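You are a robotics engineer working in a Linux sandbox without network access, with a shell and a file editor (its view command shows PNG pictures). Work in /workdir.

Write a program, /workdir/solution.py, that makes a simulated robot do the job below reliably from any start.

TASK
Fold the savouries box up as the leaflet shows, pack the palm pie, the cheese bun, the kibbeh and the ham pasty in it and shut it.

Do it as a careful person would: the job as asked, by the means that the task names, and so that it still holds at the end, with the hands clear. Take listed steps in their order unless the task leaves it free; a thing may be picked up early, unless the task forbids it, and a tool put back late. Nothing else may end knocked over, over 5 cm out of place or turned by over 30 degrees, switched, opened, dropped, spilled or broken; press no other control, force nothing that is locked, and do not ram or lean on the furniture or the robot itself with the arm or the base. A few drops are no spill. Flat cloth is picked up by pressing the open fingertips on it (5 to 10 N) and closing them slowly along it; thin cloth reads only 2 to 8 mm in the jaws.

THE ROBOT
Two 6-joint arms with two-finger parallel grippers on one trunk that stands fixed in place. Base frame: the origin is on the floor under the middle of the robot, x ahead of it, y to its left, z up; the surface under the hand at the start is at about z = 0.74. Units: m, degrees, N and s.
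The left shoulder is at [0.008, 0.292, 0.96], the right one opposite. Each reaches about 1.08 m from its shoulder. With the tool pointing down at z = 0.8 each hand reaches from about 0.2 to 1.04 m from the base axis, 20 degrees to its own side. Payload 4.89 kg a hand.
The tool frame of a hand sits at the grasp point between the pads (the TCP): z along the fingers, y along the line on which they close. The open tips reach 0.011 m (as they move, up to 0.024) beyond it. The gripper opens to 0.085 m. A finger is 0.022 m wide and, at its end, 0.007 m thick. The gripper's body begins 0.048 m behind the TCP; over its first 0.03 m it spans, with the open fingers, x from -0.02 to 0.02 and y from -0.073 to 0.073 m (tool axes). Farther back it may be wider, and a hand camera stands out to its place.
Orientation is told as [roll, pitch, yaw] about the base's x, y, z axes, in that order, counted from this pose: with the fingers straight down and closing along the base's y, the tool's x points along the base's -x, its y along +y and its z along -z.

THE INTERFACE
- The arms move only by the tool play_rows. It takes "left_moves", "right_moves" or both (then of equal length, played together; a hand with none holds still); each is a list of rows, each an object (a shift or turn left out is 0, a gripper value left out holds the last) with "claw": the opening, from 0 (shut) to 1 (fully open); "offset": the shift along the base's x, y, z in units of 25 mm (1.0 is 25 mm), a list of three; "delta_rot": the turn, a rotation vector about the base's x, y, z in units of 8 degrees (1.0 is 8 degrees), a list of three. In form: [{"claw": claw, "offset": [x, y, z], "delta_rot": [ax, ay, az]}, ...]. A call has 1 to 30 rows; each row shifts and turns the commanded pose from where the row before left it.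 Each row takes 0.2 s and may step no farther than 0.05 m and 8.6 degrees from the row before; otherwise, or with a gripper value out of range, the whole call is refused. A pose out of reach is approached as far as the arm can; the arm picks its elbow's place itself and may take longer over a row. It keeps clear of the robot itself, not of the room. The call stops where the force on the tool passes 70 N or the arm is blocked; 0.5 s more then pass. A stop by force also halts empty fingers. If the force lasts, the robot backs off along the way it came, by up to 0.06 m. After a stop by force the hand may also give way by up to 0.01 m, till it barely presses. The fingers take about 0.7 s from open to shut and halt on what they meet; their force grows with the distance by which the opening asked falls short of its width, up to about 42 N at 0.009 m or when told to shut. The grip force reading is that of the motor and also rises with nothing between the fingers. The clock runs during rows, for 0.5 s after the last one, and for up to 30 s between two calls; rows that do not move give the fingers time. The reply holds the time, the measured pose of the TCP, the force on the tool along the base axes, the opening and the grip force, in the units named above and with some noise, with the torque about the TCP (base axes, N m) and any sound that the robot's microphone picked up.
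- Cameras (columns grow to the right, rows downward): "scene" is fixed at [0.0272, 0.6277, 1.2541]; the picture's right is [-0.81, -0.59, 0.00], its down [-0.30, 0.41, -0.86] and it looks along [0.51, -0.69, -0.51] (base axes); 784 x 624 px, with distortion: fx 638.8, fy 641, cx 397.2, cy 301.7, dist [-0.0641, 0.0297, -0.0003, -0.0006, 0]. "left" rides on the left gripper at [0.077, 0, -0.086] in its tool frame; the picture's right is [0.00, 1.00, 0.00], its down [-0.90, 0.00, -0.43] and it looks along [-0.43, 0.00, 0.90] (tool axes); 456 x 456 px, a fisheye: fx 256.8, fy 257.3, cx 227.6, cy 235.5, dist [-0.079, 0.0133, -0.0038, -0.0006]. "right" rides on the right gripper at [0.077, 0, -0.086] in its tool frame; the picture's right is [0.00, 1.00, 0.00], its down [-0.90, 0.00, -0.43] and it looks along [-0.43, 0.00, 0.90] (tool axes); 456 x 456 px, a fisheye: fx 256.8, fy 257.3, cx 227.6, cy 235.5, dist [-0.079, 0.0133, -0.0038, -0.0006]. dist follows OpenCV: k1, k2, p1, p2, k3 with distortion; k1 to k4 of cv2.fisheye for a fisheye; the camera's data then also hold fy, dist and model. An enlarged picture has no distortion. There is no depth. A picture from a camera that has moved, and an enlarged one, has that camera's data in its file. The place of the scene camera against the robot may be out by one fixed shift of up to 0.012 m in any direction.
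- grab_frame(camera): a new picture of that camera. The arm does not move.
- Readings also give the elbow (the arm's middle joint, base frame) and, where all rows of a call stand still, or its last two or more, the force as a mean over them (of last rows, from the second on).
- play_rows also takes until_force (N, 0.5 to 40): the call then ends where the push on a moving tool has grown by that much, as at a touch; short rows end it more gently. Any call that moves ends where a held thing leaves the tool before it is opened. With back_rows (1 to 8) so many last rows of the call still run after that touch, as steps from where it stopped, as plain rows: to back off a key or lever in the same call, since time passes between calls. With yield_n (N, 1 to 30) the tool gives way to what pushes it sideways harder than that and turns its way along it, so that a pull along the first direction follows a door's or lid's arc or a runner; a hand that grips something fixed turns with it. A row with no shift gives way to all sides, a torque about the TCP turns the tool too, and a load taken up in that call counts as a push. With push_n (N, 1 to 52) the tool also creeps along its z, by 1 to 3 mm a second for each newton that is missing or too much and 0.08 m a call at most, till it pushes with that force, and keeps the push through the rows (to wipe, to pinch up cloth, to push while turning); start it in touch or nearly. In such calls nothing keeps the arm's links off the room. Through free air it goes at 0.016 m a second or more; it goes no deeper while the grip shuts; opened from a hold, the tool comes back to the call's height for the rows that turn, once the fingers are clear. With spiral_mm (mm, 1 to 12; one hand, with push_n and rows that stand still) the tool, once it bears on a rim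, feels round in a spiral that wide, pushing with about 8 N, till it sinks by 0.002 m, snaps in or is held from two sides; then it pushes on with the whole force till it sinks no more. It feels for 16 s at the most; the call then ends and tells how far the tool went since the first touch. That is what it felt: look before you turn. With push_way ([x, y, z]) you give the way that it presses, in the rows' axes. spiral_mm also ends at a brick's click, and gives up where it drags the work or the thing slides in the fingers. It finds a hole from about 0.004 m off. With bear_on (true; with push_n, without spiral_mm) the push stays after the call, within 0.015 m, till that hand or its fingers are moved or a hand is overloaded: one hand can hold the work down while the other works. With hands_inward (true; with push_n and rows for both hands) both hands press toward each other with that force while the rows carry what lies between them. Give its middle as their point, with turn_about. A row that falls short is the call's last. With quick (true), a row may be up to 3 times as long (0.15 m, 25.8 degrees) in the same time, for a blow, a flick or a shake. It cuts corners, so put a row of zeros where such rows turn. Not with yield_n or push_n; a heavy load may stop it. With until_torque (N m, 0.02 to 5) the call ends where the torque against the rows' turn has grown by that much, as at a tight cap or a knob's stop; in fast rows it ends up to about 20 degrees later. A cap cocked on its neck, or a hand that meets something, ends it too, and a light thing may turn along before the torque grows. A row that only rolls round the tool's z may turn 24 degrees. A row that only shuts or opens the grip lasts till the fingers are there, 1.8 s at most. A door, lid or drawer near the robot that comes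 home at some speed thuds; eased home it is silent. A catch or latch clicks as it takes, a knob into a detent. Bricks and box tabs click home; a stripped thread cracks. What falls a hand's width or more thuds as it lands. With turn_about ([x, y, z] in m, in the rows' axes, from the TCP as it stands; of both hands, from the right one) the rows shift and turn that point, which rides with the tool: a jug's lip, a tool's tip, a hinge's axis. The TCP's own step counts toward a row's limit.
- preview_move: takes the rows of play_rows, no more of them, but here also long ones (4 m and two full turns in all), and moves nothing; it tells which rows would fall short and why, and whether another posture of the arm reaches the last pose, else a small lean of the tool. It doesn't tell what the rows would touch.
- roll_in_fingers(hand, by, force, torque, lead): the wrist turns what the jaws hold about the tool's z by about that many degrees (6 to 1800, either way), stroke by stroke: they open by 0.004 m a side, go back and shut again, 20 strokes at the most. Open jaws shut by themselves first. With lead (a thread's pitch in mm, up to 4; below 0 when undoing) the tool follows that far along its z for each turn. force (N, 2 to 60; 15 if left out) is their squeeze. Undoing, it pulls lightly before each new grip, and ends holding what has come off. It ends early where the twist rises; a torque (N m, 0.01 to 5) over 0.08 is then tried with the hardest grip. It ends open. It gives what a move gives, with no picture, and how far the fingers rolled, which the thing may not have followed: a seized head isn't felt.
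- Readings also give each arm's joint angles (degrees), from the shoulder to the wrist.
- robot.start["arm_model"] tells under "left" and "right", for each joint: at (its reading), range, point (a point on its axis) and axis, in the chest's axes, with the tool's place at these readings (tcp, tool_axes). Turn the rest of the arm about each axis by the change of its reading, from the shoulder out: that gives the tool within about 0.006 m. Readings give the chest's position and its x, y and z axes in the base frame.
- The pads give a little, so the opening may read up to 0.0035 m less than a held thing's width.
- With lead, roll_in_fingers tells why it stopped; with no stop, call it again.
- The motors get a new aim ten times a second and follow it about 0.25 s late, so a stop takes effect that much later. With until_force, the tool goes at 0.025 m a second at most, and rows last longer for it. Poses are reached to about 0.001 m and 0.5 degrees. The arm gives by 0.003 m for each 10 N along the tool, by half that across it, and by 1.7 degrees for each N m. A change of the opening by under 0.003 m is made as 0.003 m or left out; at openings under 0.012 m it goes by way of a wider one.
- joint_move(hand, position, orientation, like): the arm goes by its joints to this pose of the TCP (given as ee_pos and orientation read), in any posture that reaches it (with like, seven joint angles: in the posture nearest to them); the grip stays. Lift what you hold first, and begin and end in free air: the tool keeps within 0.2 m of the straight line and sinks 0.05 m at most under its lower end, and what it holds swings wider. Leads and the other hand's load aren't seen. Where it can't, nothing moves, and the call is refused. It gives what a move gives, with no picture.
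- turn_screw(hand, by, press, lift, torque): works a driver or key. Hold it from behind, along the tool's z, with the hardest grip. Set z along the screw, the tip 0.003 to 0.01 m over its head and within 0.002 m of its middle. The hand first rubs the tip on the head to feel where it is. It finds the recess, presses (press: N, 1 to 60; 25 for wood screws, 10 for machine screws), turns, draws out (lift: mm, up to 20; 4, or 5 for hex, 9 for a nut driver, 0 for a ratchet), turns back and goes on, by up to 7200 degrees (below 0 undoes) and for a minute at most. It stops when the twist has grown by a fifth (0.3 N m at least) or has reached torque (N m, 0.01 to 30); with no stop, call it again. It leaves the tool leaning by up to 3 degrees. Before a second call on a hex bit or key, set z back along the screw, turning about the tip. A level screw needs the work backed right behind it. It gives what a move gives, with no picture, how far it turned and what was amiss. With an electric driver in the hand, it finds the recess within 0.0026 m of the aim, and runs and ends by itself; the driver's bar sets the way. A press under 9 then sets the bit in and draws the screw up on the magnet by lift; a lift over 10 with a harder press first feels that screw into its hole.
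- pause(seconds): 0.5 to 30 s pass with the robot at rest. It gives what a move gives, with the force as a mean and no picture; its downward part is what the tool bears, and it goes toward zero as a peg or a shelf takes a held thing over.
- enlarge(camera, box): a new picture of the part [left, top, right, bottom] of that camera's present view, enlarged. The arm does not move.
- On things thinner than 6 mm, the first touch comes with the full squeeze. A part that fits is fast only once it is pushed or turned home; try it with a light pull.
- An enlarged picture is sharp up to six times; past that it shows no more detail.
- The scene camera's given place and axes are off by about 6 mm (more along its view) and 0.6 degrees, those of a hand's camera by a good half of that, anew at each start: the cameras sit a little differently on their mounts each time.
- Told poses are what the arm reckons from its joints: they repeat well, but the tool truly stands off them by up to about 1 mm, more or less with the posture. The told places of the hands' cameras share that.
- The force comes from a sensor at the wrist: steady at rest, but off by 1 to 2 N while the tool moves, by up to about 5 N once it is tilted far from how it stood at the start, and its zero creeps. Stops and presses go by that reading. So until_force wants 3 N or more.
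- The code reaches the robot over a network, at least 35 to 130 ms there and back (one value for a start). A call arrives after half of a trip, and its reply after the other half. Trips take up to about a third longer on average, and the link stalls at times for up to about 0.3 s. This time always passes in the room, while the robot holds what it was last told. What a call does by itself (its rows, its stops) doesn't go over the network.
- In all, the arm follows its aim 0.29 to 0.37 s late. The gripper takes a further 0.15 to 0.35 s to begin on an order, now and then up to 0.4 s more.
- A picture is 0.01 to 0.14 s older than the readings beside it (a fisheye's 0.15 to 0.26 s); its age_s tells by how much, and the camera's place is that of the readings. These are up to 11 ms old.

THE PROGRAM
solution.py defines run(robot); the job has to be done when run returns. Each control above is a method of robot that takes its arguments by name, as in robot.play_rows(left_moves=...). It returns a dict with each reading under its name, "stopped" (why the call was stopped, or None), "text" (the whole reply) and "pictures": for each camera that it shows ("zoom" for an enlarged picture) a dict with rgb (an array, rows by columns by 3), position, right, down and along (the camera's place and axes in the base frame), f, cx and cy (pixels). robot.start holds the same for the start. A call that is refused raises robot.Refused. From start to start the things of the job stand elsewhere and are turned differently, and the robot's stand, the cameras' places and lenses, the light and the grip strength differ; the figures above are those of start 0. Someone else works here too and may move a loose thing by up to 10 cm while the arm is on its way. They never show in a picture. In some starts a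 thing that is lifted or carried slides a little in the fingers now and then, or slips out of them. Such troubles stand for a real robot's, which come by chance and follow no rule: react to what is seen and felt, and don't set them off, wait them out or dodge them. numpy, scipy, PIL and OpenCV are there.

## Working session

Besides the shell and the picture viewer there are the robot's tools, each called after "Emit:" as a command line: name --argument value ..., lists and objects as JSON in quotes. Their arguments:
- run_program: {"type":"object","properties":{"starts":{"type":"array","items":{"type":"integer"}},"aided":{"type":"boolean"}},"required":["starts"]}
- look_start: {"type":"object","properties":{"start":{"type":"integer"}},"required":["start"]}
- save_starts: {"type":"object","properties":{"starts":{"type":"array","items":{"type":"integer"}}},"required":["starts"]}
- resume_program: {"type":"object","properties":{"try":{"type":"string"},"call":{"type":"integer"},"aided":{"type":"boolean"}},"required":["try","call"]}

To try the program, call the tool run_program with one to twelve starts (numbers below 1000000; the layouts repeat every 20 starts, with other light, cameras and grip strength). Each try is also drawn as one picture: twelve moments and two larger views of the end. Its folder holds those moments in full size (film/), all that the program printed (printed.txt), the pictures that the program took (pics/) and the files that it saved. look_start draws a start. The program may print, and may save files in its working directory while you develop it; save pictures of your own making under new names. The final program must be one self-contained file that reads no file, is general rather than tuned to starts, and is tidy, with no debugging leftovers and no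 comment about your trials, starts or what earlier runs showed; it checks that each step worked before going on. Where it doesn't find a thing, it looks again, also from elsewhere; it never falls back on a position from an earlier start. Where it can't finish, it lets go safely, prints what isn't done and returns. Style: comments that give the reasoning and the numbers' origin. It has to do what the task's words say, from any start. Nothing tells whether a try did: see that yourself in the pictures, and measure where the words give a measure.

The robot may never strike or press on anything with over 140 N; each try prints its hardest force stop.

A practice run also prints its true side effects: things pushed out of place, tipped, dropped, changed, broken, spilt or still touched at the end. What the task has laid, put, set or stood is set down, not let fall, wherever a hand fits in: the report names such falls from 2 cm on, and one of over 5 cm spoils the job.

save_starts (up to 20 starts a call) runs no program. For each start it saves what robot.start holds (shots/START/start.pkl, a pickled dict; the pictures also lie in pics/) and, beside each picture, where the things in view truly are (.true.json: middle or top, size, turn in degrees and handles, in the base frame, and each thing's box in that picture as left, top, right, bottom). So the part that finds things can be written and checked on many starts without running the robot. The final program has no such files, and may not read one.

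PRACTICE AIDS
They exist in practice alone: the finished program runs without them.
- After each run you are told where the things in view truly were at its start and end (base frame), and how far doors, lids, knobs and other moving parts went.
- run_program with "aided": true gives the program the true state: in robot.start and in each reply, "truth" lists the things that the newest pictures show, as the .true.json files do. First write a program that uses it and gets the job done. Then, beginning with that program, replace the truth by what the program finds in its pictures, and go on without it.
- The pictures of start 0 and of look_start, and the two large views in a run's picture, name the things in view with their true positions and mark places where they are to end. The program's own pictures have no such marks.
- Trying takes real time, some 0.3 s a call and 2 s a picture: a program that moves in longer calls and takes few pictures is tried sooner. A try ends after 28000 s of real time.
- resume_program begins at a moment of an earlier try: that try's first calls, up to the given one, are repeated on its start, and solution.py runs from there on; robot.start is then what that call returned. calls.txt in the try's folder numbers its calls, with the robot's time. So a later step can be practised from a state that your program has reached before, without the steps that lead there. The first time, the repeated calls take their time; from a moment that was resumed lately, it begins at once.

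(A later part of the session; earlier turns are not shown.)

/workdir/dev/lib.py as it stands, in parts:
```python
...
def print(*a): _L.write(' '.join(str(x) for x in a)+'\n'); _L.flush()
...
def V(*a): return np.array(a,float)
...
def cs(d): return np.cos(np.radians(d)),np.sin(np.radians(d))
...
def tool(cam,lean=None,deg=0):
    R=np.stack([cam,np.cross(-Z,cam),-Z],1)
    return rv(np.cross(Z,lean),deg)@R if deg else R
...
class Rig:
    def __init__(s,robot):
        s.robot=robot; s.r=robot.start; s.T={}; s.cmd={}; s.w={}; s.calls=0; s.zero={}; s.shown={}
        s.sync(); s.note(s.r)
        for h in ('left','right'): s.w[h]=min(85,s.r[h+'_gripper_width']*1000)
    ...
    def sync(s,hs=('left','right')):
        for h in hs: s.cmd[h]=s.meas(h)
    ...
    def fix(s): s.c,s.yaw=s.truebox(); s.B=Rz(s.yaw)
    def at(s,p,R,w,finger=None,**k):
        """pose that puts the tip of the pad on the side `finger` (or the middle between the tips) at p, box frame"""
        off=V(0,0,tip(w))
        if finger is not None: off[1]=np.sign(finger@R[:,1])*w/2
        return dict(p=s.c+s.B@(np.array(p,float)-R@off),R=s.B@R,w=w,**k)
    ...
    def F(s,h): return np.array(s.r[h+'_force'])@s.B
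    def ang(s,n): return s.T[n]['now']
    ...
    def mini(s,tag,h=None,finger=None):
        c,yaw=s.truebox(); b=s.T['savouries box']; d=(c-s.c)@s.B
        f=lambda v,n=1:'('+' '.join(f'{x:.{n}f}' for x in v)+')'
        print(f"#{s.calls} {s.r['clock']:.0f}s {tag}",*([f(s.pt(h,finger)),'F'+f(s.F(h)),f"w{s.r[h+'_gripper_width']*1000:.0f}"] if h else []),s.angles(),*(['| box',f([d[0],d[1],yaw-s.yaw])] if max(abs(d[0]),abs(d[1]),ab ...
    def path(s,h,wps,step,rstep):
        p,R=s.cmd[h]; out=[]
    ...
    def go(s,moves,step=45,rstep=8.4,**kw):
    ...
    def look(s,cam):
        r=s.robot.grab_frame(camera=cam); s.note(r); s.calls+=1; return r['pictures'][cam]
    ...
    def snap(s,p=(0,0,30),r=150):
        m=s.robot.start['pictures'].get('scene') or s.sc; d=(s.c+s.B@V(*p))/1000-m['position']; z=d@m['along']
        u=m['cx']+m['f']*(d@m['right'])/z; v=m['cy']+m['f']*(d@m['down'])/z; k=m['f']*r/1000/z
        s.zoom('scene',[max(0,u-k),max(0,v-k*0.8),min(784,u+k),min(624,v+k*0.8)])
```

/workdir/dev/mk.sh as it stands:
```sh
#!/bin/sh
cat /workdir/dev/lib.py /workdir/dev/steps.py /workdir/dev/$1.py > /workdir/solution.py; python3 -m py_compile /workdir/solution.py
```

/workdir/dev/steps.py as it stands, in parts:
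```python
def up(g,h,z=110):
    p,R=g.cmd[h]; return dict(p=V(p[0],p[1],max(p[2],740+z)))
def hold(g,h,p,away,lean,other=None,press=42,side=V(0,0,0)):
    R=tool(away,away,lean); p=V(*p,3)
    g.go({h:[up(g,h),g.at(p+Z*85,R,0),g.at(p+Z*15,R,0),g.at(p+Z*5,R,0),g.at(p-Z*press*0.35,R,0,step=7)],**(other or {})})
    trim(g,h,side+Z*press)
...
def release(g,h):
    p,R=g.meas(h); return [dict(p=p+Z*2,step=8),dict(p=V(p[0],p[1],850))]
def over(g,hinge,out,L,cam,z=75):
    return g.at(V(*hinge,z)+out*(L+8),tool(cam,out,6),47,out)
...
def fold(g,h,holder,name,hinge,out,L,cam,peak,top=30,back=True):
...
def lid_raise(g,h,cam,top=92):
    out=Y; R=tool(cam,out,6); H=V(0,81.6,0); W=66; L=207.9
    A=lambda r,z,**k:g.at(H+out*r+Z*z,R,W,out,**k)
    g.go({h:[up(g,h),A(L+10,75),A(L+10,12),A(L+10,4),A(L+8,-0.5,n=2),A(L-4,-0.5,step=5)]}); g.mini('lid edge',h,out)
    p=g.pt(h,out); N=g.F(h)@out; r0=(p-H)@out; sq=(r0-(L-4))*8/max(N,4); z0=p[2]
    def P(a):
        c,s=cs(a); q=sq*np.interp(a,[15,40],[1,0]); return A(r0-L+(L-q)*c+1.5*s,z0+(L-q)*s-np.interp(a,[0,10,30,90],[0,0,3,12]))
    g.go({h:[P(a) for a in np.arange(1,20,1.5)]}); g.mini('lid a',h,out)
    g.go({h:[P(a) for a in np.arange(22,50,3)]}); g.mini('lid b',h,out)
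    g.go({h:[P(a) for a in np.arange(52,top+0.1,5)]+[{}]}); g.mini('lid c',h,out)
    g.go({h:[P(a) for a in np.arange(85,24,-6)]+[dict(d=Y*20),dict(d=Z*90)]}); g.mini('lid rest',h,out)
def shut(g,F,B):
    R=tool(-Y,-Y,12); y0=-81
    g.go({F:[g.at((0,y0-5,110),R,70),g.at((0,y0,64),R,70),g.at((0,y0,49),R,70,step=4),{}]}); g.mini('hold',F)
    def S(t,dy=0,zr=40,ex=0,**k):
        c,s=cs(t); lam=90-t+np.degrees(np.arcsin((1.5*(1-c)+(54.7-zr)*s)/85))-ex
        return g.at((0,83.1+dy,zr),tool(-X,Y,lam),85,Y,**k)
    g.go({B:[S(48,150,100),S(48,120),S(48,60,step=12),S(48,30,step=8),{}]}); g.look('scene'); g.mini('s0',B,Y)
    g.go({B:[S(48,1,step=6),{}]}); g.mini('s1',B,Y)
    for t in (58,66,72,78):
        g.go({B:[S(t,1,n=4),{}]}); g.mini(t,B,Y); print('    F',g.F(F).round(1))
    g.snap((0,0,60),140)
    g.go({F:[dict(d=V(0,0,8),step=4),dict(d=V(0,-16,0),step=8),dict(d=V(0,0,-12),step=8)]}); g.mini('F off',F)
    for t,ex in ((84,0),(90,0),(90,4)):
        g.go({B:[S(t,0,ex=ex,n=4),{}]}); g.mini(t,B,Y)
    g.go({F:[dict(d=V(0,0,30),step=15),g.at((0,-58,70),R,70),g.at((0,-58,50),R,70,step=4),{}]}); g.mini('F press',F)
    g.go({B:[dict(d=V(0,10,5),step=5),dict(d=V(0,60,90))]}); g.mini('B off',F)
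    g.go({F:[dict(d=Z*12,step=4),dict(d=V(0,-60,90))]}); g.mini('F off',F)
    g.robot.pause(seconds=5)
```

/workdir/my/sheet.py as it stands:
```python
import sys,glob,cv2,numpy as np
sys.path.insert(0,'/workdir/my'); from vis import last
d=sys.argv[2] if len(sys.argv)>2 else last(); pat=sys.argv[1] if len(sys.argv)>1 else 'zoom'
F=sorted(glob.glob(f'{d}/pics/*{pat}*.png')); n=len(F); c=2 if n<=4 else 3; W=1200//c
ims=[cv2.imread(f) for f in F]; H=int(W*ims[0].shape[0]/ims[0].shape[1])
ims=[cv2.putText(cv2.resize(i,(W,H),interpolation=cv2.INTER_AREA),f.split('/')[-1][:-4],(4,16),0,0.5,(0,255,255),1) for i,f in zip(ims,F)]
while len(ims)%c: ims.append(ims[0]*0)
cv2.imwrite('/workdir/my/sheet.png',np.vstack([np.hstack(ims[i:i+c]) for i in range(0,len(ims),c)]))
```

Emit:
resume_program --try "034_start13" --call 110 --aided true

```text
start 13: the program ran to its end; ended at 333 s after 24 calls; force stops 0; side effects: none; picture: runs/035_start13/film.png
truly, at the start (base frame, m): savouries box middle [0.572, 0.192, 0.741], turned -9.0 degrees; palm pie middle [0.542, -0.215, 0.758], turned -3.0 degrees; savouries box inside top [0.572, 0.193, 0.743], turned -9.0 degrees; cheese bun middle [0.625, -0.219, 0.758], turned -3.0 degrees; kibbeh middle [0.546, -0.131, 0.758], turned 77.0 degrees; ham pasty middle [0.629, -0.135, 0.755], turned 97.0 degrees; savouries box front wall middle [0.555, 0.085, 0.741], turned to -0.0 degrees (shut 90.0, open 0.0); savouries box wall top middle [0.55, 0.055, 0.741], turned to -0.0 degrees (shut 90.0, open 0.0); savouries box left side middle [0.465, 0.209, 0.741], turned to -0.0 degrees (shut 90.0, open 0.0); savouries box left front ear middle [0.448, 0.102, 0.741], turned to -0.0 degrees (shut 90.0, open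 0.0); savouries box inner wall middle [0.546, 0.026, 0.741], turned to -0.0 degrees (shut 90.0, open 0.0); savouries box right side middle [0.679, 0.174, 0.741], turned to -0.0 degrees (shut 90.0, open 0.0); savouries box right front ear middle [0.662, 0.068, 0.741], turned to -0.0 degrees (shut 90.0, open 0.0); savouries box back wall middle [0.589, 0.298, 0.741], turned to -0.0 degrees (shut 90.0, open 0.0); savouries box left back ear middle [0.482, 0.315, 0.741], turned to 0.0 degrees (shut 90.0, open 0.0); small baking tray middle [0.586, -0.175, 0.744], turned -3.0 degrees
truly, at the end (base frame, m): savouries box middle [0.544, 0.025, 0.741], turned -9.0 degrees; savouries box inside top [0.544, 0.027, 0.743], turned -9.0 degrees; kibbeh middle [0.546, -0.131, 0.758], turned 77.0 degrees; ham pasty middle [0.629, -0.135, 0.755], turned 97.0 degrees; savouries box lid middle [0.568, 0.172, 0.85], turned to 20.1 degrees (shut 90.0, open 0.0); savouries box lid flap middle [0.57, 0.187, 0.935], turned to 71.3 degrees (shut 90.0, open 0.0); savouries box left lid wing middle [0.484, 0.169, 0.861], turned to 76.9 degrees (shut 90.0, open 0.0); savouries box right lid wing middle [0.645, 0.143, 0.861], turned to 77.9 degrees (shut 90.0, open 0.0); savouries box left back ear middle [0.504, 0.111, 0.768], turned to 89.9 degrees (shut 90.0, open 0.0); savouries box right back ear middle [0.608, 0.093, 0.768], turned to 91.1 degrees (shut 90.0, open 0.0); savouries box back wall middle [0.56, 0.124, 0.761], turned to 46.1 degrees (shut 90.0, open 0.0); savouries box left side middle [0.463, 0.038, 0.768], turned to 89.1 degrees (shut 90.0, open 0.0); savouries box wall top middle [0.531, -0.053, 0.795], turned to 89.5 degrees (shut 90.0, open 0.0); savouries box right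 side middle [0.625, 0.012, 0.768], turned to 89.1 degrees (shut 90.0, open 0.0); savouries box inner wall middle [0.532, -0.049, 0.768], turned to 89.7 degrees (shut 90.0, open 0.0); savouries box front wall middle [0.531, -0.056, 0.768], turned to 89.5 degrees (shut 90.0, open 0.0)
truly, parts that move: savouries box front wall turns from 90 (shut) to 0 (open) degrees: -0 at the start, -0 to 90.5 on the way, 89.5 at the end; savouries box wall top turns from 90 (shut) to 0 (open) degrees: -0 at the start, -0 to 93.3 on the way, 89.5 at the end; savouries box left side turns from 90 (shut) to 0 (open) degrees: -0 at the start, -0 to 91.2 on the way, 89.1 at the end; savouries box left front ear turns from 90 (shut) to 0 (open) degrees: -0 at the start, -0 to 89.6 on the way, 89.6 at the end; savouries box inner wall turns from 90 (shut) to 0 (open) degrees: -0 at the start, -0 to 89.7 on the way, 89.7 at the end; savouries box right side turns from 90 (shut) to 0 (open) degrees: -0 at the start, -0 to 90.7 on the way, 89.1 at the end; savouries box right front ear turns from 90 (shut) to 0 (open) degrees: -0 at the start, -0 to 90.1 on the way, 90.1 at the end; savouries box back wall turns from 90 (shut) to 0 (open) degrees: -0 at the start, -0 to 91.5 on the way, 46.1 at the end
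```

```bash
cd /workdir; d=$(ls -d runs/*|tail -1); echo $d; cat $d/log.txt; tail -1 $d/calls.txt; python3 my/sheet.py
```

```text
runs/035_start13
#4 292s free BW=38 FW=90 IW=86 LBE=90 LLW=84 LS=91 lid=19 LF=90 RBE=91 RLW=84 RS=91 WT=93 
#5 296s hold (0.3 -81.0 55.2) F(-1.5 -0.8 16.1) w72  
#7 302s s0 (1.4 113.6 39.5) F(0.2 1.9 -3.7) w85 BW=89 lid=29 | box (1.9 -0.5 -0.8) 
#8 304s s1 (1.7 87.6 42.1) F(-0.3 9.4 5.3) w86 BW=91 lid=40 | box (1.7 -0.5 -0.8) 
#9 306s 58 (2.2 89.5 50.0) F(-7.2 15.8 28.6) w85 LBE=102 LLW=82 RBE=102 RLW=82 | box (2.0 -1.1 -0.9) 
    F [-0.7 -1.2 14.4]
#10 308s 66 (2.5 90.8 56.4) F(-10.8 22.3 45.0) w84 LBE=113 LLW=78 LS=90 RBE=113 RLW=80 | box (2.0 -1.3 -0.8) 
    F [-0.2 -1.7 14.4]
#11 309s 72 (4.8 87.0 54.5) F(-1.5 18.8 39.6) w80 LBE=115 RBE=116 | box (2.0 -1.3 -0.8) 
    F [-0.8 -2.5 14.9]
#12 311s 78 (5.2 91.4 58.4) F(-5.5 32.3 48.5) w81 IW=89 LBE=119 RBE=119 WT=91 | box (2.2 -2.5 -0.8) 
    F [-0.5 -6.3 15.4]
   ! stopped in row 4 (right hand): the held thing left the tool; the commanded pose is now the measured one
#15 314s F off (-0.6 -96.6 44.9) F(-0.7 -1.6 3.0) w70 LBE=94 LF=123 RBE=94 RLW=78 RS=89 | box (2.8 -40.1 -0.2) 
#16 316s 84 (3.3 83.5 49.8) F(1.2 11.4 26.6) w82 LBE=98 RBE=98 | box (2.6 -40.1 -0.2) 
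#17 318s 90 (0.2 82.4 39.1) F(0.1 0.5 -0.7) w85 BW=62 LBE=90 lid=24 LF=93 RBE=91 | box (1.7 -136.3 0.0) 
#18 319s 90 (0.2 82.5 39.2) F(-0.2 0.5 -0.5) w85 BW=58 LF=91 | box (2.0 -147.2 0.0) 
   ! hands 4 mm apart in row 7/9
#19 322s F press (-0.4 -57.8 49.2) F(-1.1 -1.1 1.8) w70 BW=48 lid=27 LF=71 | box (1.0 -166.0 0.0) 
   ! hands 8 mm apart in row 0/6
#20 325s B off (-0.5 -57.6 48.9) F(-1.0 -0.5 1.1) w70 lid=20 | box (1.0 -165.8 0.0) 
#21 327s F off (-0.7 -117.1 150.4) F(-0.7 -0.1 1.8) w70  | box (1.0 -165.8 0.0) 
#23 327s end (0.2 109.6 139.2) F(-0.3 0.1 -1.1) w85 LFE=90 | box (1.0 -165.8 0.0) 
134 332.5 s grab_frame
```

View /workdir/my/sheet.png

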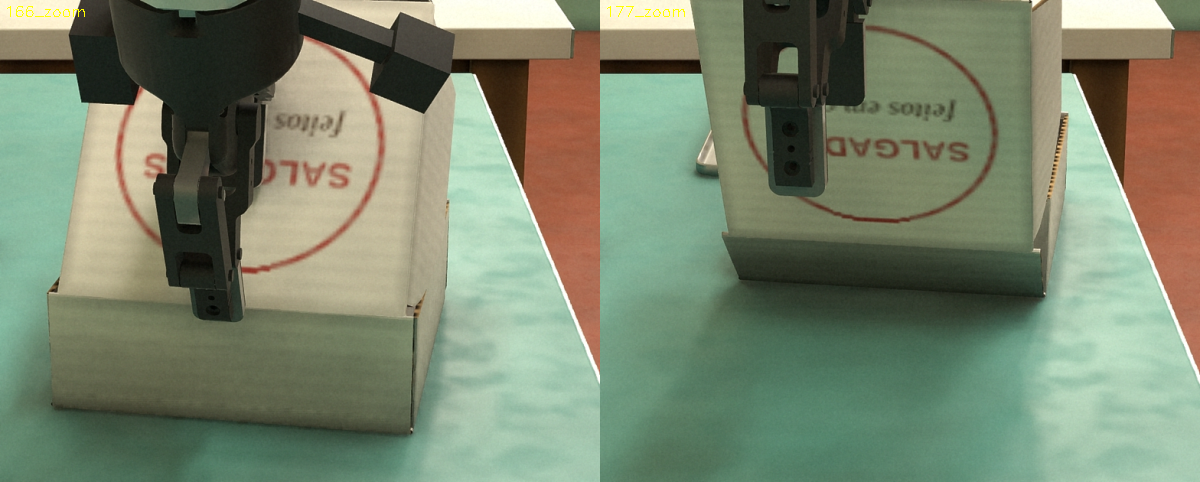

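```bash
cd /workdir
cat >> dev/steps.py <<'E'
def refold(g,h,name,hinge,out,L,cam,peak,dwell,r=None):
    R=tool(cam,out,6); H=V(*hinge,0); r=r or L-9
    A=lambda r,z,**k:g.at(H+out*r+Z*z,R,47,out,**k)
    def face(a,dz=0,**k):
        c,s=cs(a); return A(r*c+1.5*s,1.5+r*s-1.5*c+dz,**k)
    g.go({h:[up(g,h,70),face(70,50),face(70)]+[face(a) for a in np.arange(80,171,10)]+[face(peak,n=3)]+[{}]*dwell}); g.mini(name+' peak',h,out)
    g.go({h:[face(a) for a in np.arange(165,60,-15)]+[dict(d=Z*30)]}); g.mini(name+' rest'); print('   ',g.ang(name))
E
cat > dev/e18.py <<'E'
def run(robot):
    g=Rig(robot); g.sc=g.look('scene'); g.fix(); F,B='right','left'
    refold(g,B,'left lid wing',(-77,240),-X,48,Y,182,1)
    refold(g,B,'left lid wing',(-77,240),-X,48,Y,182,1)
    refold(g,B,'left lid wing',(-77,240),-X,48,Y,182,40)
    refold(g,B,'right lid wing',(77,240),X,48,Y,200,1)
    g.look('scene'); g.mini('end',B)
E
dev/mk.sh e18
```

```text
(no output)
```

Emit:
resume_program --try "033_start13" --call 92 --aided true

```text
start 13: the program ran to its end; ended at 286 s after 11 calls; force stops 0; side effects: pp box lid is still touched; picture: runs/036_start13/film.png
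truly, at the start (base frame, m): savouries box middle [0.572, 0.192, 0.741], turned -9.0 degrees; palm pie middle [0.542, -0.215, 0.758], turned -3.0 degrees; savouries box inside top [0.572, 0.193, 0.743], turned -9.0 degrees; cheese bun middle [0.625, -0.219, 0.758], turned -3.0 degrees; kibbeh middle [0.546, -0.131, 0.758], turned 77.0 degrees; ham pasty middle [0.629, -0.135, 0.755], turned 97.0 degrees; savouries box front wall middle [0.555, 0.085, 0.741], turned to -0.0 degrees (shut 90.0, open 0.0); savouries box wall top middle [0.55, 0.055, 0.741], turned to -0.0 degrees (shut 90.0, open 0.0); savouries box left side middle [0.465, 0.209, 0.741], turned to -0.0 degrees (shut 90.0, open 0.0); savouries box left front ear middle [0.448, 0.102, 0.741], turned to -0.0 degrees (shut 90.0, open 0.0); savouries box inner wall middle [0.546, 0.026, 0.741], turned to -0.0 degrees (shut 90.0, open 0.0); savouries box right side middle [0.679, 0.174, 0.741], turned to -0.0 degrees (shut 90.0, open 0.0); savouries box right front ear middle [0.662, 0.068, 0.741], turned to -0.0 degrees (shut 90.0, open 0.0); savouries box back wall middle [0.589, 0.298, 0.741], turned to -0.0 degrees (shut 90.0, open 0.0); savouries box left back ear middle [0.482, 0.315, 0.741], turned to 0.0 degrees (shut 90.0, open 0.0); small baking tray middle [0.586, -0.175, 0.744], turned -3.0 degrees
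truly, at the end (base frame, m): savouries box middle [0.571, 0.191, 0.742], turned -9.0 degrees; palm pie middle [0.542, -0.215, 0.758], turned -3.0 degrees; savouries box inside top [0.571, 0.192, 0.743], turned -9.0 degrees; kibbeh middle [0.546, -0.131, 0.758], turned 77.0 degrees; savouries box back wall middle [0.588, 0.298, 0.741], turned to -0.1 degrees (shut 90.0, open 0.0); savouries box lid middle [0.604, 0.399, 0.741], turned to 0.1 degrees (shut 90.0, open 0.0); savouries box right lid wing middle [0.679, 0.391, 0.762], turned to 95.7 degrees (shut 90.0, open 0.0); savouries box left back ear middle [0.532, 0.276, 0.767], turned to 90.1 degrees (shut 90.0, open 0.0); savouries box left lid wing middle [0.533, 0.414, 0.761], turned to 103.4 degrees (shut 90.0, open 0.0); savouries box right back ear middle [0.634, 0.259, 0.768], turned to 90.9 degrees (shut 90.0, open 0.0); savouries box lid flap middle [0.616, 0.475, 0.763], turned to 90.1 degrees (shut 90.0, open 0.0); savouries box left side middle [0.491, 0.204, 0.768], turned to 91.2 degrees (shut 90.0, open 0.0); savouries box right side middle [0.651, 0.178, 0.768], turned to 90.6 degrees (shut 90.0, open 0.0); savouries box inner wall middle [0.559, 0.117, 0.768], turned to 85.9 degrees (shut 90.0, open 0.0); savouries box wall top middle [0.558, 0.113, 0.794], turned to 93.3 degrees (shut 90.0, open 0.0); savouries box front wall middle [0.558, 0.11, 0.768], turned to 89.5 degrees (shut 90.0, open 0.0)
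truly, parts that move: savouries box front wall turns from 90 (shut) to 0 (open) degrees: -0 at the start, -0 to 89.5 on the way, 89.5 at the end; savouries box wall top turns from 90 (shut) to 0 (open) degrees: -0 at the start, -0 to 93.4 on the way, 93.3 at the end; savouries box left side turns from 90 (shut) to 0 (open) degrees: -0 at the start, -0 to 91.2 on the way, 91.2 at the end; savouries box left front ear turns from 90 (shut) to 0 (open) degrees: -0 at the start, -0 to -0 on the way, -0 at the end; savouries box inner wall turns from 90 (shut) to 0 (open) degrees: -0 at the start, -0 to 85.9 on the way, 85.9 at the end; savouries box right side turns from 90 (shut) to 0 (open) degrees: -0 at the start, -0 to 90.7 on the way, 90.6 at the end; savouries box right front ear turns from 90 (shut) to 0 (open) degrees: -0 at the start, -0 to -0 on the way, -0 at the end; savouries box back wall turns from 90 (shut) to 0 (open) degrees: -0 at the start, -0.1 to -0 on the way, -0.1 at the end
```

```bash
cd /workdir; d=$(ls -d runs/*|tail -1); echo $d; cat $d/log.txt; tail -1 $d/calls.txt
```

```text
runs/036_start13
   ! hands 12 mm apart in row 22/28
#2 253s left lid wing peak (-39.2 240.1 7.9) F(-5.7 -0.8 18.2) w48 FW=90 IW=86 LBE=90 LLW=172 LS=91 LF=90 RBE=91 RLW=84 RS=91 WT=93 
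   ! hands 13 mm apart in row 1/8
#3 256s left lid wing rest LLW=94 
    93.5
   ! hands 12 mm apart in row 12/18
#4 260s left lid wing peak (-38.7 240.1 8.0) F(-4.6 -0.2 16.4) w48 LLW=172 
   ! hands 13 mm apart in row 1/8
#5 263s left lid wing rest LLW=98 
    97.9
   ! hands 12 mm apart in row 12/57
#7 276s left lid wing peak (-38.9 240.4 7.9) F(-5.2 -0.5 16.2) w48 LLW=172 
   ! hands 13 mm apart in row 1/8
#8 278s left lid wing rest LLW=103 
    103.4
   ! hands 12 mm apart in row 16/21
#9 284s right lid wing peak (51.4 240.6 2.0) F(17.2 -2.9 21.7) w51 RLW=172 
   ! hands 13 mm apart in row 0/8
#10 286s right lid wing rest RLW=96 
    95.7
#11 286s end (65.7 240.2 70.7) F(-0.0 0.2 -0.3) w48  
103 286.2 s grab_frame
```

```bash
cd /workdir
python3 - <<'E'
s=open('dev/steps.py').read()
i=s.index('def shut(g,F,B):'); j=s.index('def refold')
new='''def shut(g,F,B):
    R=tool(-Y,-Y,12); y0=-81
    g.go({F:[up(g,F),g.at((0,y0-5,110),R,70),g.at((0,y0,64),R,70),g.at((0,y0,48),R,70,step=4),{}]}); g.mini('hold',F)
    def S(t,dy=0,zr=40,ex=0,**k):
        c,s=cs(t); lam=90-t+np.degrees(np.arcsin((1.5*(1-c)+(54.7-zr)*s)/85))-ex
        return g.at((0,83.1+dy,zr),tool(-X,Y,lam),85,Y,**k)
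    g.go({B:[S(48,270,110),S(48,270,10),S(48,220,10,step=12),S(48,160,30,step=10),S(48,100,step=10),S(48,30,step=10),{}]}); g.look('scene'); g.mini('s0',B,Y)
    g.go({B:[S(48,1,step=6),{}]}); g.mini('s1',B,Y)
    for t in (58,66,72,79):
        g.go({B:[S(t,1,n=4),{}]}); g.mini(t,B,Y); print('    F',g.F(F).round(1))
        if g.F(B)[2]>18: return
    g.snap((0,0,60),140)
    g.go({B:[S(79,5,n=2),{}]}); g.mini('rear off',B,Y)
    g.go({F:[dict(d=V(0,-1,8),step=4),dict(d=V(0,-10,40),step=10)]}); g.mini('F off',F)
    g.go({B:[S(86,5,n=4),{}]}); g.mini(86,B,Y)
    g.go({F:[g.at((0,-56,85),R,70),g.at((0,-56,58),R,70,step=4),{}]}); g.mini('F press',F)
    g.go({B:[dict(d=V(0,10,5),step=5),dict(d=V(0,60,90))]}); g.mini('B off',F)
    g.go({F:[g.at((0,-56,50),R,70,step=3),{}]}); g.mini('F press',F)
    g.go({F:[dict(d=Z*16,step=4),dict(d=V(0,-60,90))]}); g.mini('F off',F)
    g.go({F:[{}]*25}); g.mini('5 s',F)
'''
open('dev/steps.py','w').write(s[:i]+new+s[j:])
E
cat > dev/e19.py <<'E'
def run(robot):
    g=Rig(robot); g.sc=g.look('scene'); g.fix(); F,B='right','left'
    g.go({F:release(g,F),B:[up(g,B,130),g.at((0,270,130),tool(-X),66)]}); g.sync([F])
    hold(g,F,(0,0),-Y,15,press=35); g.mini('hold',F); g.look('scene'); g.fix()
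    lid_raise(g,B,-X)
    g.go({F:release(g,F)}); g.sync([F]); g.look('scene'); g.fix(); g.mini('free')
    shut(g,F,B)
    g.snap((0,0,60),140); g.look('scene'); g.mini('end',B)
E
dev/mk.sh e19
```

```text
(no output)
```

Emit:
resume_program --try "036_start13" --call 103 --aided true

```text
start 13: the program ran to its end; ended at 353 s after 32 calls; force stops 0; side effects: none; picture: runs/037_start13/film.png
truly, at the start (base frame, m): savouries box middle [0.572, 0.192, 0.741], turned -9.0 degrees; palm pie middle [0.542, -0.215, 0.758], turned -3.0 degrees; savouries box inside top [0.572, 0.193, 0.743], turned -9.0 degrees; cheese bun middle [0.625, -0.219, 0.758], turned -3.0 degrees; kibbeh middle [0.546, -0.131, 0.758], turned 77.0 degrees; ham pasty middle [0.629, -0.135, 0.755], turned 97.0 degrees; savouries box front wall middle [0.555, 0.085, 0.741], turned to -0.0 degrees (shut 90.0, open 0.0); savouries box wall top middle [0.55, 0.055, 0.741], turned to -0.0 degrees (shut 90.0, open 0.0); savouries box left side middle [0.465, 0.209, 0.741], turned to -0.0 degrees (shut 90.0, open 0.0); savouries box left front ear middle [0.448, 0.102, 0.741], turned to -0.0 degrees (shut 90.0, open 0.0); savouries box inner wall middle [0.546, 0.026, 0.741], turned to -0.0 degrees (shut 90.0, open 0.0); savouries box right side middle [0.679, 0.174, 0.741], turned to -0.0 degrees (shut 90.0, open 0.0); savouries box right front ear middle [0.662, 0.068, 0.741], turned to -0.0 degrees (shut 90.0, open 0.0); savouries box back wall middle [0.589, 0.298, 0.741], turned to -0.0 degrees (shut 90.0, open 0.0); savouries box left back ear middle [0.482, 0.315, 0.741], turned to 0.0 degrees (shut 90.0, open 0.0); small baking tray middle [0.586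, -0.175, 0.744], turned -3.0 degrees
truly, at the end (base frame, m): savouries box middle [0.542, 0.019, 0.741], turned -9.0 degrees; palm pie middle [0.542, -0.215, 0.758], turned -3.0 degrees; savouries box inside top [0.543, 0.021, 0.743], turned -9.0 degrees; cheese bun middle [0.625, -0.219, 0.758], turned -3.0 degrees; kibbeh middle [0.546, -0.131, 0.758], turned 77.0 degrees; ham pasty middle [0.629, -0.135, 0.755], turned 97.0 degrees; savouries box lid flap middle [0.582, 0.278, 0.836], turned to 90.6 degrees (shut 90.0, open 0.0); savouries box lid middle [0.573, 0.22, 0.783], turned to 16.2 degrees (shut 90.0, open 0.0); savouries box right lid wing middle [0.646, 0.203, 0.803], turned to 95.6 degrees (shut 90.0, open 0.0); savouries box left lid wing middle [0.501, 0.225, 0.802], turned to 103.2 degrees (shut 90.0, open 0.0); savouries box right back ear middle [0.607, 0.094, 0.768], turned to 79.1 degrees (shut 90.0, open 0.0); savouries box left back ear middle [0.503, 0.108, 0.768], turned to 81.4 degrees (shut 90.0, open 0.0); savouries box right side middle [0.623, 0.006, 0.768], turned to 89.9 degrees (shut 90.0, open 0.0); savouries box left side middle [0.462, 0.031, 0.768], turned to 90.6 degrees (shut 90.0, open 0.0); savouries box back wall middle [0.559, 0.126, 0.746], turned to 9.2 degrees (shut 90.0, open 0.0); savouries box wall top middle [0.53, -0.059, 0.794], turned to 93.1 degrees (shut 90.0, open 0.0)
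truly, parts that move: savouries box front wall turns from 90 (shut) to 0 (open) degrees: -0 at the start, -0 to 90 on the way, 89.5 at the end; savouries box wall top turns from 90 (shut) to 0 (open) degrees: -0 at the start, -0 to 93.4 on the way, 93.1 at the end; savouries box left side turns from 90 (shut) to 0 (open) degrees: -0 at the start, -0 to 91.2 on the way, 90.6 at the end; savouries box left front ear turns from 90 (shut) to 0 (open) degrees: -0 at the start, -0 to 89.6 on the way, 89.6 at the end; savouries box inner wall turns from 90 (shut) to 0 (open) degrees: -0 at the start, -0 to 86.2 on the way, 86.2 at the end; savouries box right side turns from 90 (shut) to 0 (open) degrees: -0 at the start, -0 to 90.7 on the way, 89.9 at the end; savouries box right front ear turns from 90 (shut) to 0 (open) degrees: -0 at the start, -0 to 89.6 on the way, 89.6 at the end; savouries box back wall turns from 90 (shut) to 0 (open) degrees: -0 at the start, -0.1 to 58.3 on the way, 9.2 at the end
```

```bash
cd /workdir; d=$(ls -d runs/*|tail -1); echo $d; cat $d/log.txt; tail -1 $d/calls.txt; python3 my/sheet.py
```

```text
runs/037_start13
#4 293s hold (0.3 0.4 5.0) F(-2.2 -0.3 31.6) w0 FW=90 IW=86 LBE=90 LFE=90 LLW=103 LS=91 LF=90 RBE=91 RLW=96 RS=91 WT=93 | box (-0.3 -1.4 0.1) 
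#6 296s lid edge (-0.4 288.8 1.1) F(-0.2 8.8 0.4) w68  
#7 300s lid a (-0.3 276.5 67.3) F(0.2 4.5 0.0) w67 BW=10 lid=12 
#8 303s lid b (-0.0 219.0 154.0) F(0.0 3.6 1.4) w67 BW=36 lid=15 
   ! hands 9 mm apart in row 8/10
#9 306s lid c (0.2 74.4 197.8) F(0.8 0.7 1.2) w66 BW=58 lid=44 
#10 309s lid rest (-0.2 288.3 177.2) F(0.1 0.2 -1.0) w66 BW=13 lid=14 
#12 311s free RFE=90 
#13 314s hold (0.2 -80.3 55.2) F(-1.9 -1.3 14.8) w71  
   ! stopped in row 30 (right hand): the held thing left the tool; the commanded pose is now the measured one
#16 324s s0 (-0.4 113.0 41.0) F(0.4 0.7 -3.7) w85 BW=9 lid=17 LF=94 | box (-1.2 -124.4 0.2) 
#17 326s s1 (-0.2 84.0 41.1) F(0.2 1.8 -3.3) w85 LBE=83 RBE=83 | box (-1.7 -153.0 0.2) tilt 2
#18 328s 58 (-0.5 84.7 40.8) F(1.1 1.4 -2.2) w85 BW=11 lid=21 LF=101 | box (-2.9 -155.2 -0.3) tilt 4
    F [ 0.2 -0.5  1. ]
#19 329s 66 (-0.5 84.2 40.6) F(-0.1 1.6 -1.5) w85 lid=25 LF=106 RBE=82 | box (-2.0 -158.5 -0.1) tilt 7
    F [ 0.2 -0.6  1.7]
#20 331s 72 (-0.1 84.3 40.4) F(0.4 1.6 -1.1) w85 BW=14 lid=27 LF=110 | box (-1.5 -160.3 -0.1) tilt 9
    F [ 0.2 -0.7  2. ]
#21 333s 79 (0.2 84.2 40.5) F(-0.0 1.9 -0.8) w85 BW=16 lid=30 LF=115 | box (-0.9 -162.8 0.2) tilt 13
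    F [ 0.3 -0.7  1.5]
#23 334s rear off (-0.8 88.3 40.7) F(0.6 0.2 -1.5) w85 lid=25 LF=110 | box (-0.6 -162.8 0.5) tilt 12
#24 337s F off (0.2 -92.5 96.2) F(-0.5 0.3 1.4) w70 BW=9 LBE=81 lid=17 RBE=79 | box (-0.1 -169.2 0.6) 
#25 338s 86 (-0.5 88.3 40.5) F(0.5 -0.0 -0.4) w85 LF=114 | box (-0.3 -173.0 0.3) 
#26 341s F press (-0.1 -55.8 57.4) F(-1.1 -1.0 0.9) w70  | box (-0.2 -173.4 0.5) 
#27 343s B off (-0.1 -55.6 57.4) F(-0.9 -0.9 1.2) w70 LF=91 | box (-0.4 -172.5 0.5) 
#28 345s F press (-0.2 -55.7 50.0) F(-1.5 1.0 1.5) w70  | box (-0.4 -172.5 0.5) 
#29 347s F off (-0.5 -115.9 155.0) F(-1.2 -0.6 1.1) w70  | box (-0.4 -172.5 0.5) 
#30 353s 5 s (-0.4 -115.9 155.4) F(-0.8 -0.2 1.4) w70  | box (-0.4 -172.5 0.5) 
#32 353s end (0.1 116.7 146.8) F(0.1 0.1 -1.6) w85  | box (-0.3 -172.4 0.5) 
135 352.8 s grab_frame
```

```bash
cd /workdir; python3 - <<'E'
s=open('dev/lib.py').read()
s=s.replace("""f"tilt {b['tilt']}" if b['tilt'] else '')""","""f"tilt {b['tilt']}" if b['tilt'] else '')
        if np.hypot(d[0],d[1])>s.slide: s.snap(); raise SystemExit""")
s=s.replace("s.shown={}","s.shown={}; s.slide=15")
open('dev/lib.py','w').write(s)
s=open('dev/steps.py').read()
s=s.replace("[S(48,270,110),S(48,270,10),S(48,220,10,step=12),S(48,160,30,step=10),S(48,100,step=10),S(48,30,step=10),{}]","[S(48,170,120),S(48,150),S(48,100,step=12),S(48,30,step=8),{}]").replace("g.at((0,y0,48),R,70,step=4)","g.at((0,y0,45),R,70,step=4)")
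s+='''def back_wall(g,B,dwell=10):
    def T(y,z,lean=0,**k): return g.at((0,y+11,z),tool(Y,Y,lean),40,**k)
    g.go({B:[up(g,B,170),T(310,170),T(305,55),T(268,60,step=10)]+[T(81.6+203*cs(a)[0],203*cs(a)[1]-25) for a in range(30,79,6)]}); g.look('scene'); g.mini('A',B)
    g.go({B:[T(122,140,15,step=10),T(124,90,22,step=10),T(128,25,22,step=10),{}]}); g.mini('B',B)
    g.go({B:[T(100,25,22,step=6),T(88,32,18,step=4),T(81,38,15,step=3)]+[{}]*dwell}); g.mini('C',B)
    g.go({B:[T(95,35,18,step=5),T(170,50,18,step=12),T(240,70,10,step=15),T(260,170)]}); g.mini('D',B)
'''
open('dev/steps.py','w').write(s)
E
cat > dev/e20.py <<'E'
def run(robot):
    g=Rig(robot); g.sc=g.look('scene'); g.fix(); F,B='right','left'
    back_wall(g,B)
    g.go({F:release(g,F)}); g.sync([F]); g.look('scene'); g.fix(); g.mini('free')
    shut(g,F,B)
    g.snap((0,0,60),140); g.look('scene'); g.mini('end',B)
E
dev/mk.sh e20
```

```text
(no output)
```

Emit:
resume_program --try "037_start13" --call 113 --aided true

```text
start 13: the program ran to its end; ended at 374 s after 29 calls; force stops 0; side effects: pp box lid is still touched; picture: runs/038_start13/film.png
truly, at the start (base frame, m): savouries box middle [0.572, 0.192, 0.741], turned -9.0 degrees; palm pie middle [0.542, -0.215, 0.758], turned -3.0 degrees; savouries box inside top [0.572, 0.193, 0.743], turned -9.0 degrees; cheese bun middle [0.625, -0.219, 0.758], turned -3.0 degrees; kibbeh middle [0.546, -0.131, 0.758], turned 77.0 degrees; ham pasty middle [0.629, -0.135, 0.755], turned 97.0 degrees; savouries box front wall middle [0.555, 0.085, 0.741], turned to -0.0 degrees (shut 90.0, open 0.0); savouries box wall top middle [0.55, 0.055, 0.741], turned to -0.0 degrees (shut 90.0, open 0.0); savouries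 box left side middle [0.465, 0.209, 0.741], turned to -0.0 degrees (shut 90.0, open 0.0); savouries box left front ear middle [0.448, 0.102, 0.741], turned to -0.0 degrees (shut 90.0, open 0.0); savouries box inner wall middle [0.546, 0.026, 0.741], turned to -0.0 degrees (shut 90.0, open 0.0); savouries box right side middle [0.679, 0.174, 0.741], turned to -0.0 degrees (shut 90.0, open 0.0); savouries box right front ear middle [0.662, 0.068, 0.741], turned to -0.0 degrees (shut 90.0, open 0.0); savouries box back wall middle [0.589, 0.298, 0.741], turned to -0.0 degrees (shut 90.0, open 0.0); savouries box left back ear middle [0.482, 0.315, 0.741], turned to 0.0 degrees (shut 90.0, open 0.0); small baking tray middle [0.586, -0.175, 0.744], turned -3.0 degrees
truly, at the end (base frame, m): savouries box middle [0.567, 0.187, 0.742], turned -9.0 degrees; savouries box inside top [0.567, 0.189, 0.743], turned -9.0 degrees; kibbeh middle [0.546, -0.131, 0.758], turned 77.0 degrees; ham pasty middle [0.629, -0.135, 0.755], turned 97.0 degrees; savouries box lid middle [0.58, 0.271, 0.857], turned to 55.8 degrees (shut 90.0, open 0.0); savouries box lid flap middle [0.573, 0.223, 0.92], turned to 90.8 degrees (shut 90.0, open 0.0); savouries box left lid wing middle [0.506, 0.262, 0.853], turned to 103.1 degrees (shut 90.0, open 0.0); savouries box right lid wing middle [0.651, 0.239, 0.852], turned to 95.5 degrees (shut 90.0, open 0.0); savouries box wall top middle [0.555, 0.11, 0.794], turned to 93.3 degrees (shut 90.0, open 0.0); savouries box back wall middle [0.582, 0.283, 0.763], turned to 55.1 degrees (shut 90.0, open 0.0); savouries box right back ear middle [0.631, 0.257, 0.768], turned to 88.9 degrees (shut 90.0, open 0.0); savouries box left back ear middle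 [0.528, 0.273, 0.767], turned to 89.4 degrees (shut 90.0, open 0.0); savouries box front wall middle [0.554, 0.106, 0.768], turned to 89.5 degrees (shut 90.0, open 0.0); savouries box inner wall middle [0.555, 0.113, 0.768], turned to 85.9 degrees (shut 90.0, open 0.0); savouries box right side middle [0.647, 0.174, 0.768], turned to 90.6 degrees (shut 90.0, open 0.0); savouries box left side middle [0.487, 0.2, 0.768], turned to 91.1 degrees (shut 90.0, open 0.0)
truly, parts that move: savouries box front wall turns from 90 (shut) to 0 (open) degrees: -0 at the start, -0 to 90.5 on the way, 89.5 at the end; savouries box wall top turns from 90 (shut) to 0 (open) degrees: -0 at the start, -0 to 93.3 on the way, 93.3 at the end; savouries box left side turns from 90 (shut) to 0 (open) degrees: -0 at the start, -0 to 91.2 on the way, 91.1 at the end; savouries box left front ear turns from 90 (shut) to 0 (open) degrees: -0 at the start, -0 to -0 on the way, -0 at the end; savouries box inner wall turns from 90 (shut) to 0 (open) degrees: -0 at the start, -0 to 85.9 on the way, 85.9 at the end; savouries box right side turns from 90 (shut) to 0 (open) degrees: -0 at the start, -0 to 90.6 on the way, 90.6 at the end; savouries box right front ear turns from 90 (shut) to 0 (open) degrees: -0 at the start, -0 to 89.6 on the way, 89.6 at the end; savouries box back wall turns from 90 (shut) to 0 (open) degrees: -0 at the start, -0.1 to 90.5 on the way, 55.1 at the end
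```

```bash
cd /workdir; d=$(ls -d runs/*|tail -1); echo $d; cat $d/log.txt; tail -1 $d/calls.txt; python3 my/sheet.py
```

```text
runs/038_start13
#3 316s A (0.7 134.7 172.9) F(0.0 1.0 -0.4) w40 BW=53 FW=90 IW=86 LBE=90 LLW=103 LS=91 lid=33 LF=90 RBE=91 RLW=96 RS=91 WT=93 
#4 320s B (0.9 139.5 24.1) F(0.5 0.7 -0.6) w40 BW=38 lid=49 
#5 326s C (0.4 93.3 36.2) F(0.3 4.1 -3.7) w40 BW=90 lid=19 
#6 330s D (1.1 271.7 169.1) F(0.4 0.2 -0.4) w40 BW=42 lid=28 
#8 332s free  
#9 334s hold (0.2 -79.7 55.2) F(-2.8 -2.9 20.8) w72  
#12 343s s0 (1.1 112.4 39.6) F(1.5 1.6 -3.1) w84 BW=83 lid=41 
#13 345s s1 (1.2 83.5 38.9) F(1.0 1.7 -3.0) w84 BW=90 lid=48 
#14 347s 58 (1.4 84.1 38.7) F(1.1 1.1 -1.3) w85 lid=58 
    F [-2.6 -2.7 20.8]
#15 348s 66 (1.9 84.3 39.2) F(2.1 2.2 -0.1) w85 lid=65 LF=97 
    F [-2.6 -2.6 20.7]
#16 350s 72 (1.9 84.5 39.1) F(1.4 1.9 0.0) w85 lid=71 LF=104 
    F [-2.8 -2.6 20.7]
#17 352s 79 (1.2 84.0 39.1) F(0.6 1.7 0.3) w85 lid=78 
    F [-2.9 -2.6 20.7]
#19 353s rear off (1.8 87.4 38.5) F(-0.5 0.0 -0.1) w85  
   ! stopped in row 6 (right hand): the held thing left the tool; the commanded pose is now the measured one
#21 357s F off (0.1 -92.0 93.0) F(-0.4 0.3 0.8) w70 LF=96 | box (-1.7 -0.9 -0.1) 
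#22 359s 86 (-1.1 87.1 41.3) F(0.2 0.6 0.1) w85 lid=84 | box (-2.0 -1.7 -0.1) 
#23 362s F press (0.1 -55.9 57.8) F(-0.8 -0.5 1.7) w70 lid=90 LF=90 | box (-1.6 -1.7 -0.1) 
#24 364s B off (-0.1 -55.7 57.9) F(-0.7 -0.3 1.6) w70  | box (-1.6 -1.7 -0.1) 
#25 365s F press (0.3 -55.4 51.9) F(-1.0 -0.9 5.2) w70 lid=93 | box (-1.6 -1.7 -0.1) 
#26 368s F off (0.2 -116.0 154.6) F(-0.7 -0.3 1.3) w70 BW=55 lid=56 RBE=89 | box (-1.6 -1.7 -0.1) 
#27 373s 5 s (0.2 -115.6 155.3) F(-0.8 0.1 1.4) w70  | box (-1.6 -1.7 -0.1) 
#29 373s end (-1.2 116.5 146.4) F(0.0 0.0 -1.2) w84  | box (-1.6 -1.7 -0.1) 
142 373.5 s grab_frame
```

```bash
cd /workdir
python3 - <<'E'
s=open('dev/steps.py').read()
i=s.index('def shut(g,F,B):'); j=s.index('def refold')
new='''def shut(g,F,B):
    def E(y,z,lam,**k): c,s=cs(lam); return g.at((0,y-11*c,z-11*s),tool(-Y,-Y,lam),70,**k)
    g.go({F:[up(g,F),E(-92,110,30),E(-90,45,30),E(-83.5,42,30,step=4),{}]}); g.mini('hold',F)
    def S(t,dy=0,zr=40,ex=0,**k):
        c,s=cs(t); lam=90-t+np.degrees(np.arcsin((1.5*(1-c)+(54.7-zr)*s)/85))-ex
        return g.at((0,83.1+dy,zr),tool(-X,Y,lam),85,Y,**k)
    g.go({B:[S(48,170,120),S(48,150),S(48,100,step=12),S(48,30,step=8),{}]}); g.look('scene'); g.mini('s0',B,Y)
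    g.go({B:[S(48,1,step=6),{}]}); g.mini('s1',B,Y)
    for t in (58,66):
        g.go({B:[S(t,1,n=4),{}]}); g.mini(t,B,Y)
        if g.F(B)[2]>18: return
    g.go({F:[E(-110,45,30,step=8),E(-112,85,0),E(-104,85,0),{}]}); g.mini('F out',F)
    g.go({F:[E(-85,68,0,step=5),E(-70,60,0,step=4),E(-70,53,0,step=4),{}]}); g.mini('tuck',F); g.snap((0,0,60),140)
    g.go({B:[S(72,1,n=4),S(77,1,n=4),{}]}); g.mini(77,B,Y)
    g.go({B:[S(77,5,n=2),{}]}); g.mini('rear off',B,Y)
    g.go({F:[E(-70,59,0,step=4),E(-82,62,5,step=4),E(-90,110,10,step=15)]}); g.mini('F off',F)
    g.go({B:[S(86,5,n=4),{}]}); g.mini(86,B,Y)
    g.go({F:[E(-45,90,10),E(-45,61,10,step=4),{}]}); g.mini('F press',F)
    g.go({B:[dict(d=V(0,10,5),step=5),dict(d=V(0,60,90))]}); g.mini('B off',F)
    g.go({F:[E(-45,58,10,step=3),{}]}); g.mini('F press',F)
    g.go({F:[dict(d=Z*16,step=4),dict(d=V(0,-60,90))]}); g.mini('F off',F)
    g.go({F:[{}]*25}); g.mini('5 s',F)
'''
open('dev/steps.py','w').write(s[:i]+new+s[j:])
E
cat > dev/e21.py <<'E'
def run(robot):
    g=Rig(robot); g.sc=g.look('scene'); g.fix(); F,B='right','left'
    refold(g,B,'right lid wing',(77,240),X,48,Y,180,15)
    refold(g,B,'left lid wing',(-77,240),-X,48,Y,180,15)
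    g.go({B:[up(g,B),over(g,(0,288),Y,45,-X,110)]})
    fold(g,B,F,'FL',(0,288),Y,45,-X,100); g.look('scene'); g.fix(); g.mini('')
    g.go({F:release(g,F),B:[up(g,B,130)]}); g.sync([F])
    hold(g,F,(0,0),-Y,15,press=35); g.mini('hold',F); g.look('scene'); g.fix()
    lid_raise(g,B,-X)
    back_wall(g,B)
    g.go({F:release(g,F)}); g.sync([F]); g.look('scene'); g.fix(); g.mini('free')
    shut(g,F,B)
    g.snap((0,0,60),140); g.look('scene'); g.mini('end',B)
E
sed -i 's/g.go({h:\[up(g,h),A(L+10,75),A(L+10,12),A(L+10,4),A(L+8,-0.5,n=2),A(L-4,-0.5,step=5)\]})/g.go({h:[up(g,h),A(L+42,75),A(L+42,4),A(L+10,4,step=8),A(L+8,-0.5,n=2),A(L-5,-0.5,step=5)]})/; s/sq=(r0-(L-4))/sq=(r0-(L-5))/' dev/steps.py; sed -i 's/W=66; L=207.9/W=85; L=207.9/' dev/steps.py; dev/mk.sh e21
```

```text
(no output)
```

Emit:
resume_program --try "032_start13" --call 85 --aided true

```text
start 13: the program crashed; ended at 284 s after 21 calls; force stops 0; side effects: pp box is still touched; pp box flap is still touched; picture: runs/039_start13/film.png
truly, at the start (base frame, m): savouries box middle [0.572, 0.192, 0.741], turned -9.0 degrees; palm pie middle [0.542, -0.215, 0.758], turned -3.0 degrees; savouries box inside top [0.572, 0.193, 0.743], turned -9.0 degrees; cheese bun middle [0.625, -0.219, 0.758], turned -3.0 degrees; kibbeh middle [0.546, -0.131, 0.758], turned 77.0 degrees; ham pasty middle [0.629, -0.135, 0.755], turned 97.0 degrees; savouries box front wall middle [0.555, 0.085, 0.741], turned to -0.0 degrees (shut 90.0, open 0.0); savouries box wall top middle [0.55, 0.055, 0.741], turned to -0.0 degrees (shut 90.0, open 0.0); savouries box left side middle [0.465, 0.209, 0.741], turned to -0.0 degrees (shut 90.0, open 0.0); savouries box left front ear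 middle [0.448, 0.102, 0.741], turned to -0.0 degrees (shut 90.0, open 0.0); savouries box inner wall middle [0.546, 0.026, 0.741], turned to -0.0 degrees (shut 90.0, open 0.0); savouries box right side middle [0.679, 0.174, 0.741], turned to -0.0 degrees (shut 90.0, open 0.0); savouries box right front ear middle [0.662, 0.068, 0.741], turned to -0.0 degrees (shut 90.0, open 0.0); savouries box back wall middle [0.589, 0.298, 0.741], turned to -0.0 degrees (shut 90.0, open 0.0); savouries box left back ear middle [0.482, 0.315, 0.741], turned to 0.0 degrees (shut 90.0, open 0.0); small baking tray middle [0.586, -0.175, 0.744], turned -3.0 degrees
truly, at the end (base frame, m): savouries box middle [0.57, 0.19, 0.741], turned -9.0 degrees; savouries box inside top [0.571, 0.191, 0.743], turned -9.0 degrees; savouries box lid flap middle [0.58, 0.252, 0.95], turned to 50.3 degrees (shut 90.0, open 0.0); savouries box inner wall middle [0.558, 0.116, 0.768], turned to 85.9 degrees (shut 90.0, open 0.0); savouries box front wall middle [0.557, 0.109, 0.768], turned to 89.5 degrees (shut 90.0, open 0.0); savouries box wall top middle [0.558, 0.112, 0.794], turned to 93.3 degrees (shut 90.0, open 0.0); savouries box left side middle [0.49, 0.202, 0.768], turned to 91.2 degrees (shut 90.0, open 0.0); savouries box right side middle [0.651, 0.177, 0.768], turned to 90.6 degrees (shut 90.0, open 0.0); savouries box left back ear middle [0.532, 0.275, 0.767], turned to 90.1 degrees (shut 90.0, open 0.0); savouries box right back ear middle [0.634, 0.258, 0.768], turned to 90.9 degrees (shut 90.0, open 0.0); savouries box back wall middle [0.585, 0.283, 0.765], turned to 60.6 degrees (shut 90.0, open 0.0); savouries box lid middle [0.585, 0.283, 0.863], turned to 39.1 degrees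 (shut 90.0, open 0.0); savouries box left lid wing middle [0.51, 0.275, 0.863], turned to 100.3 degrees (shut 90.0, open 0.0); savouries box right lid wing middle [0.655, 0.251, 0.863], turned to 100.5 degrees (shut 90.0, open 0.0); savouries box leaflet middle [0.873, 0.204, 0.873], turned -106.0 degrees
truly, parts that move: savouries box front wall turns from 90 (shut) to 0 (open) degrees: -0 at the start, -0 to 89.5 on the way, 89.5 at the end; savouries box wall top turns from 90 (shut) to 0 (open) degrees: -0 at the start, -0 to 93.4 on the way, 93.3 at the end; savouries box left side turns from 90 (shut) to 0 (open) degrees: -0 at the start, -0 to 91.2 on the way, 91.2 at the end; savouries box left front ear turns from 90 (shut) to 0 (open) degrees: -0 at the start, -0 to -0 on the way, -0 at the end; savouries box inner wall turns from 90 (shut) to 0 (open) degrees: -0 at the start, -0 to 85.9 on the way, 85.9 at the end; savouries box right side turns from 90 (shut) to 0 (open) degrees: -0 at the start, -0 to 90.7 on the way, 90.6 at the end; savouries box right front ear turns from 90 (shut) to 0 (open) degrees: -0 at the start, -0 to -0 on the way, -0 at the end; savouries box back wall turns from 90 (shut) to 0 (open) degrees: -0 at the start, -0.1 to 60.6 on the way, 60.6 at the end
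Traceback (most recent call last):
  File "solution.py", line 286, in run
    lid_raise(g,B,-X)
    ~~~~~~~~~^^^^^^^^
  File "solution.py", line 241, in lid_raise
    g.go({h:[P(a) for a in np.arange(52,top+0.1,5)]+[{}]}); g.mini('lid c',h,out)
    ~~~~^^^^^^^^^^^^^^^^^^^^^^^^^^^^^^^^^^^^^^^^^^^^^^^^^^
  File "solution.py", line 119, in go
    if 'out of reach' in s.r['text']: raise RuntimeError('reach')
                                      ^^^^^^^^^^^^^^^^^^^^^^^^^^^
RuntimeError: reach
```

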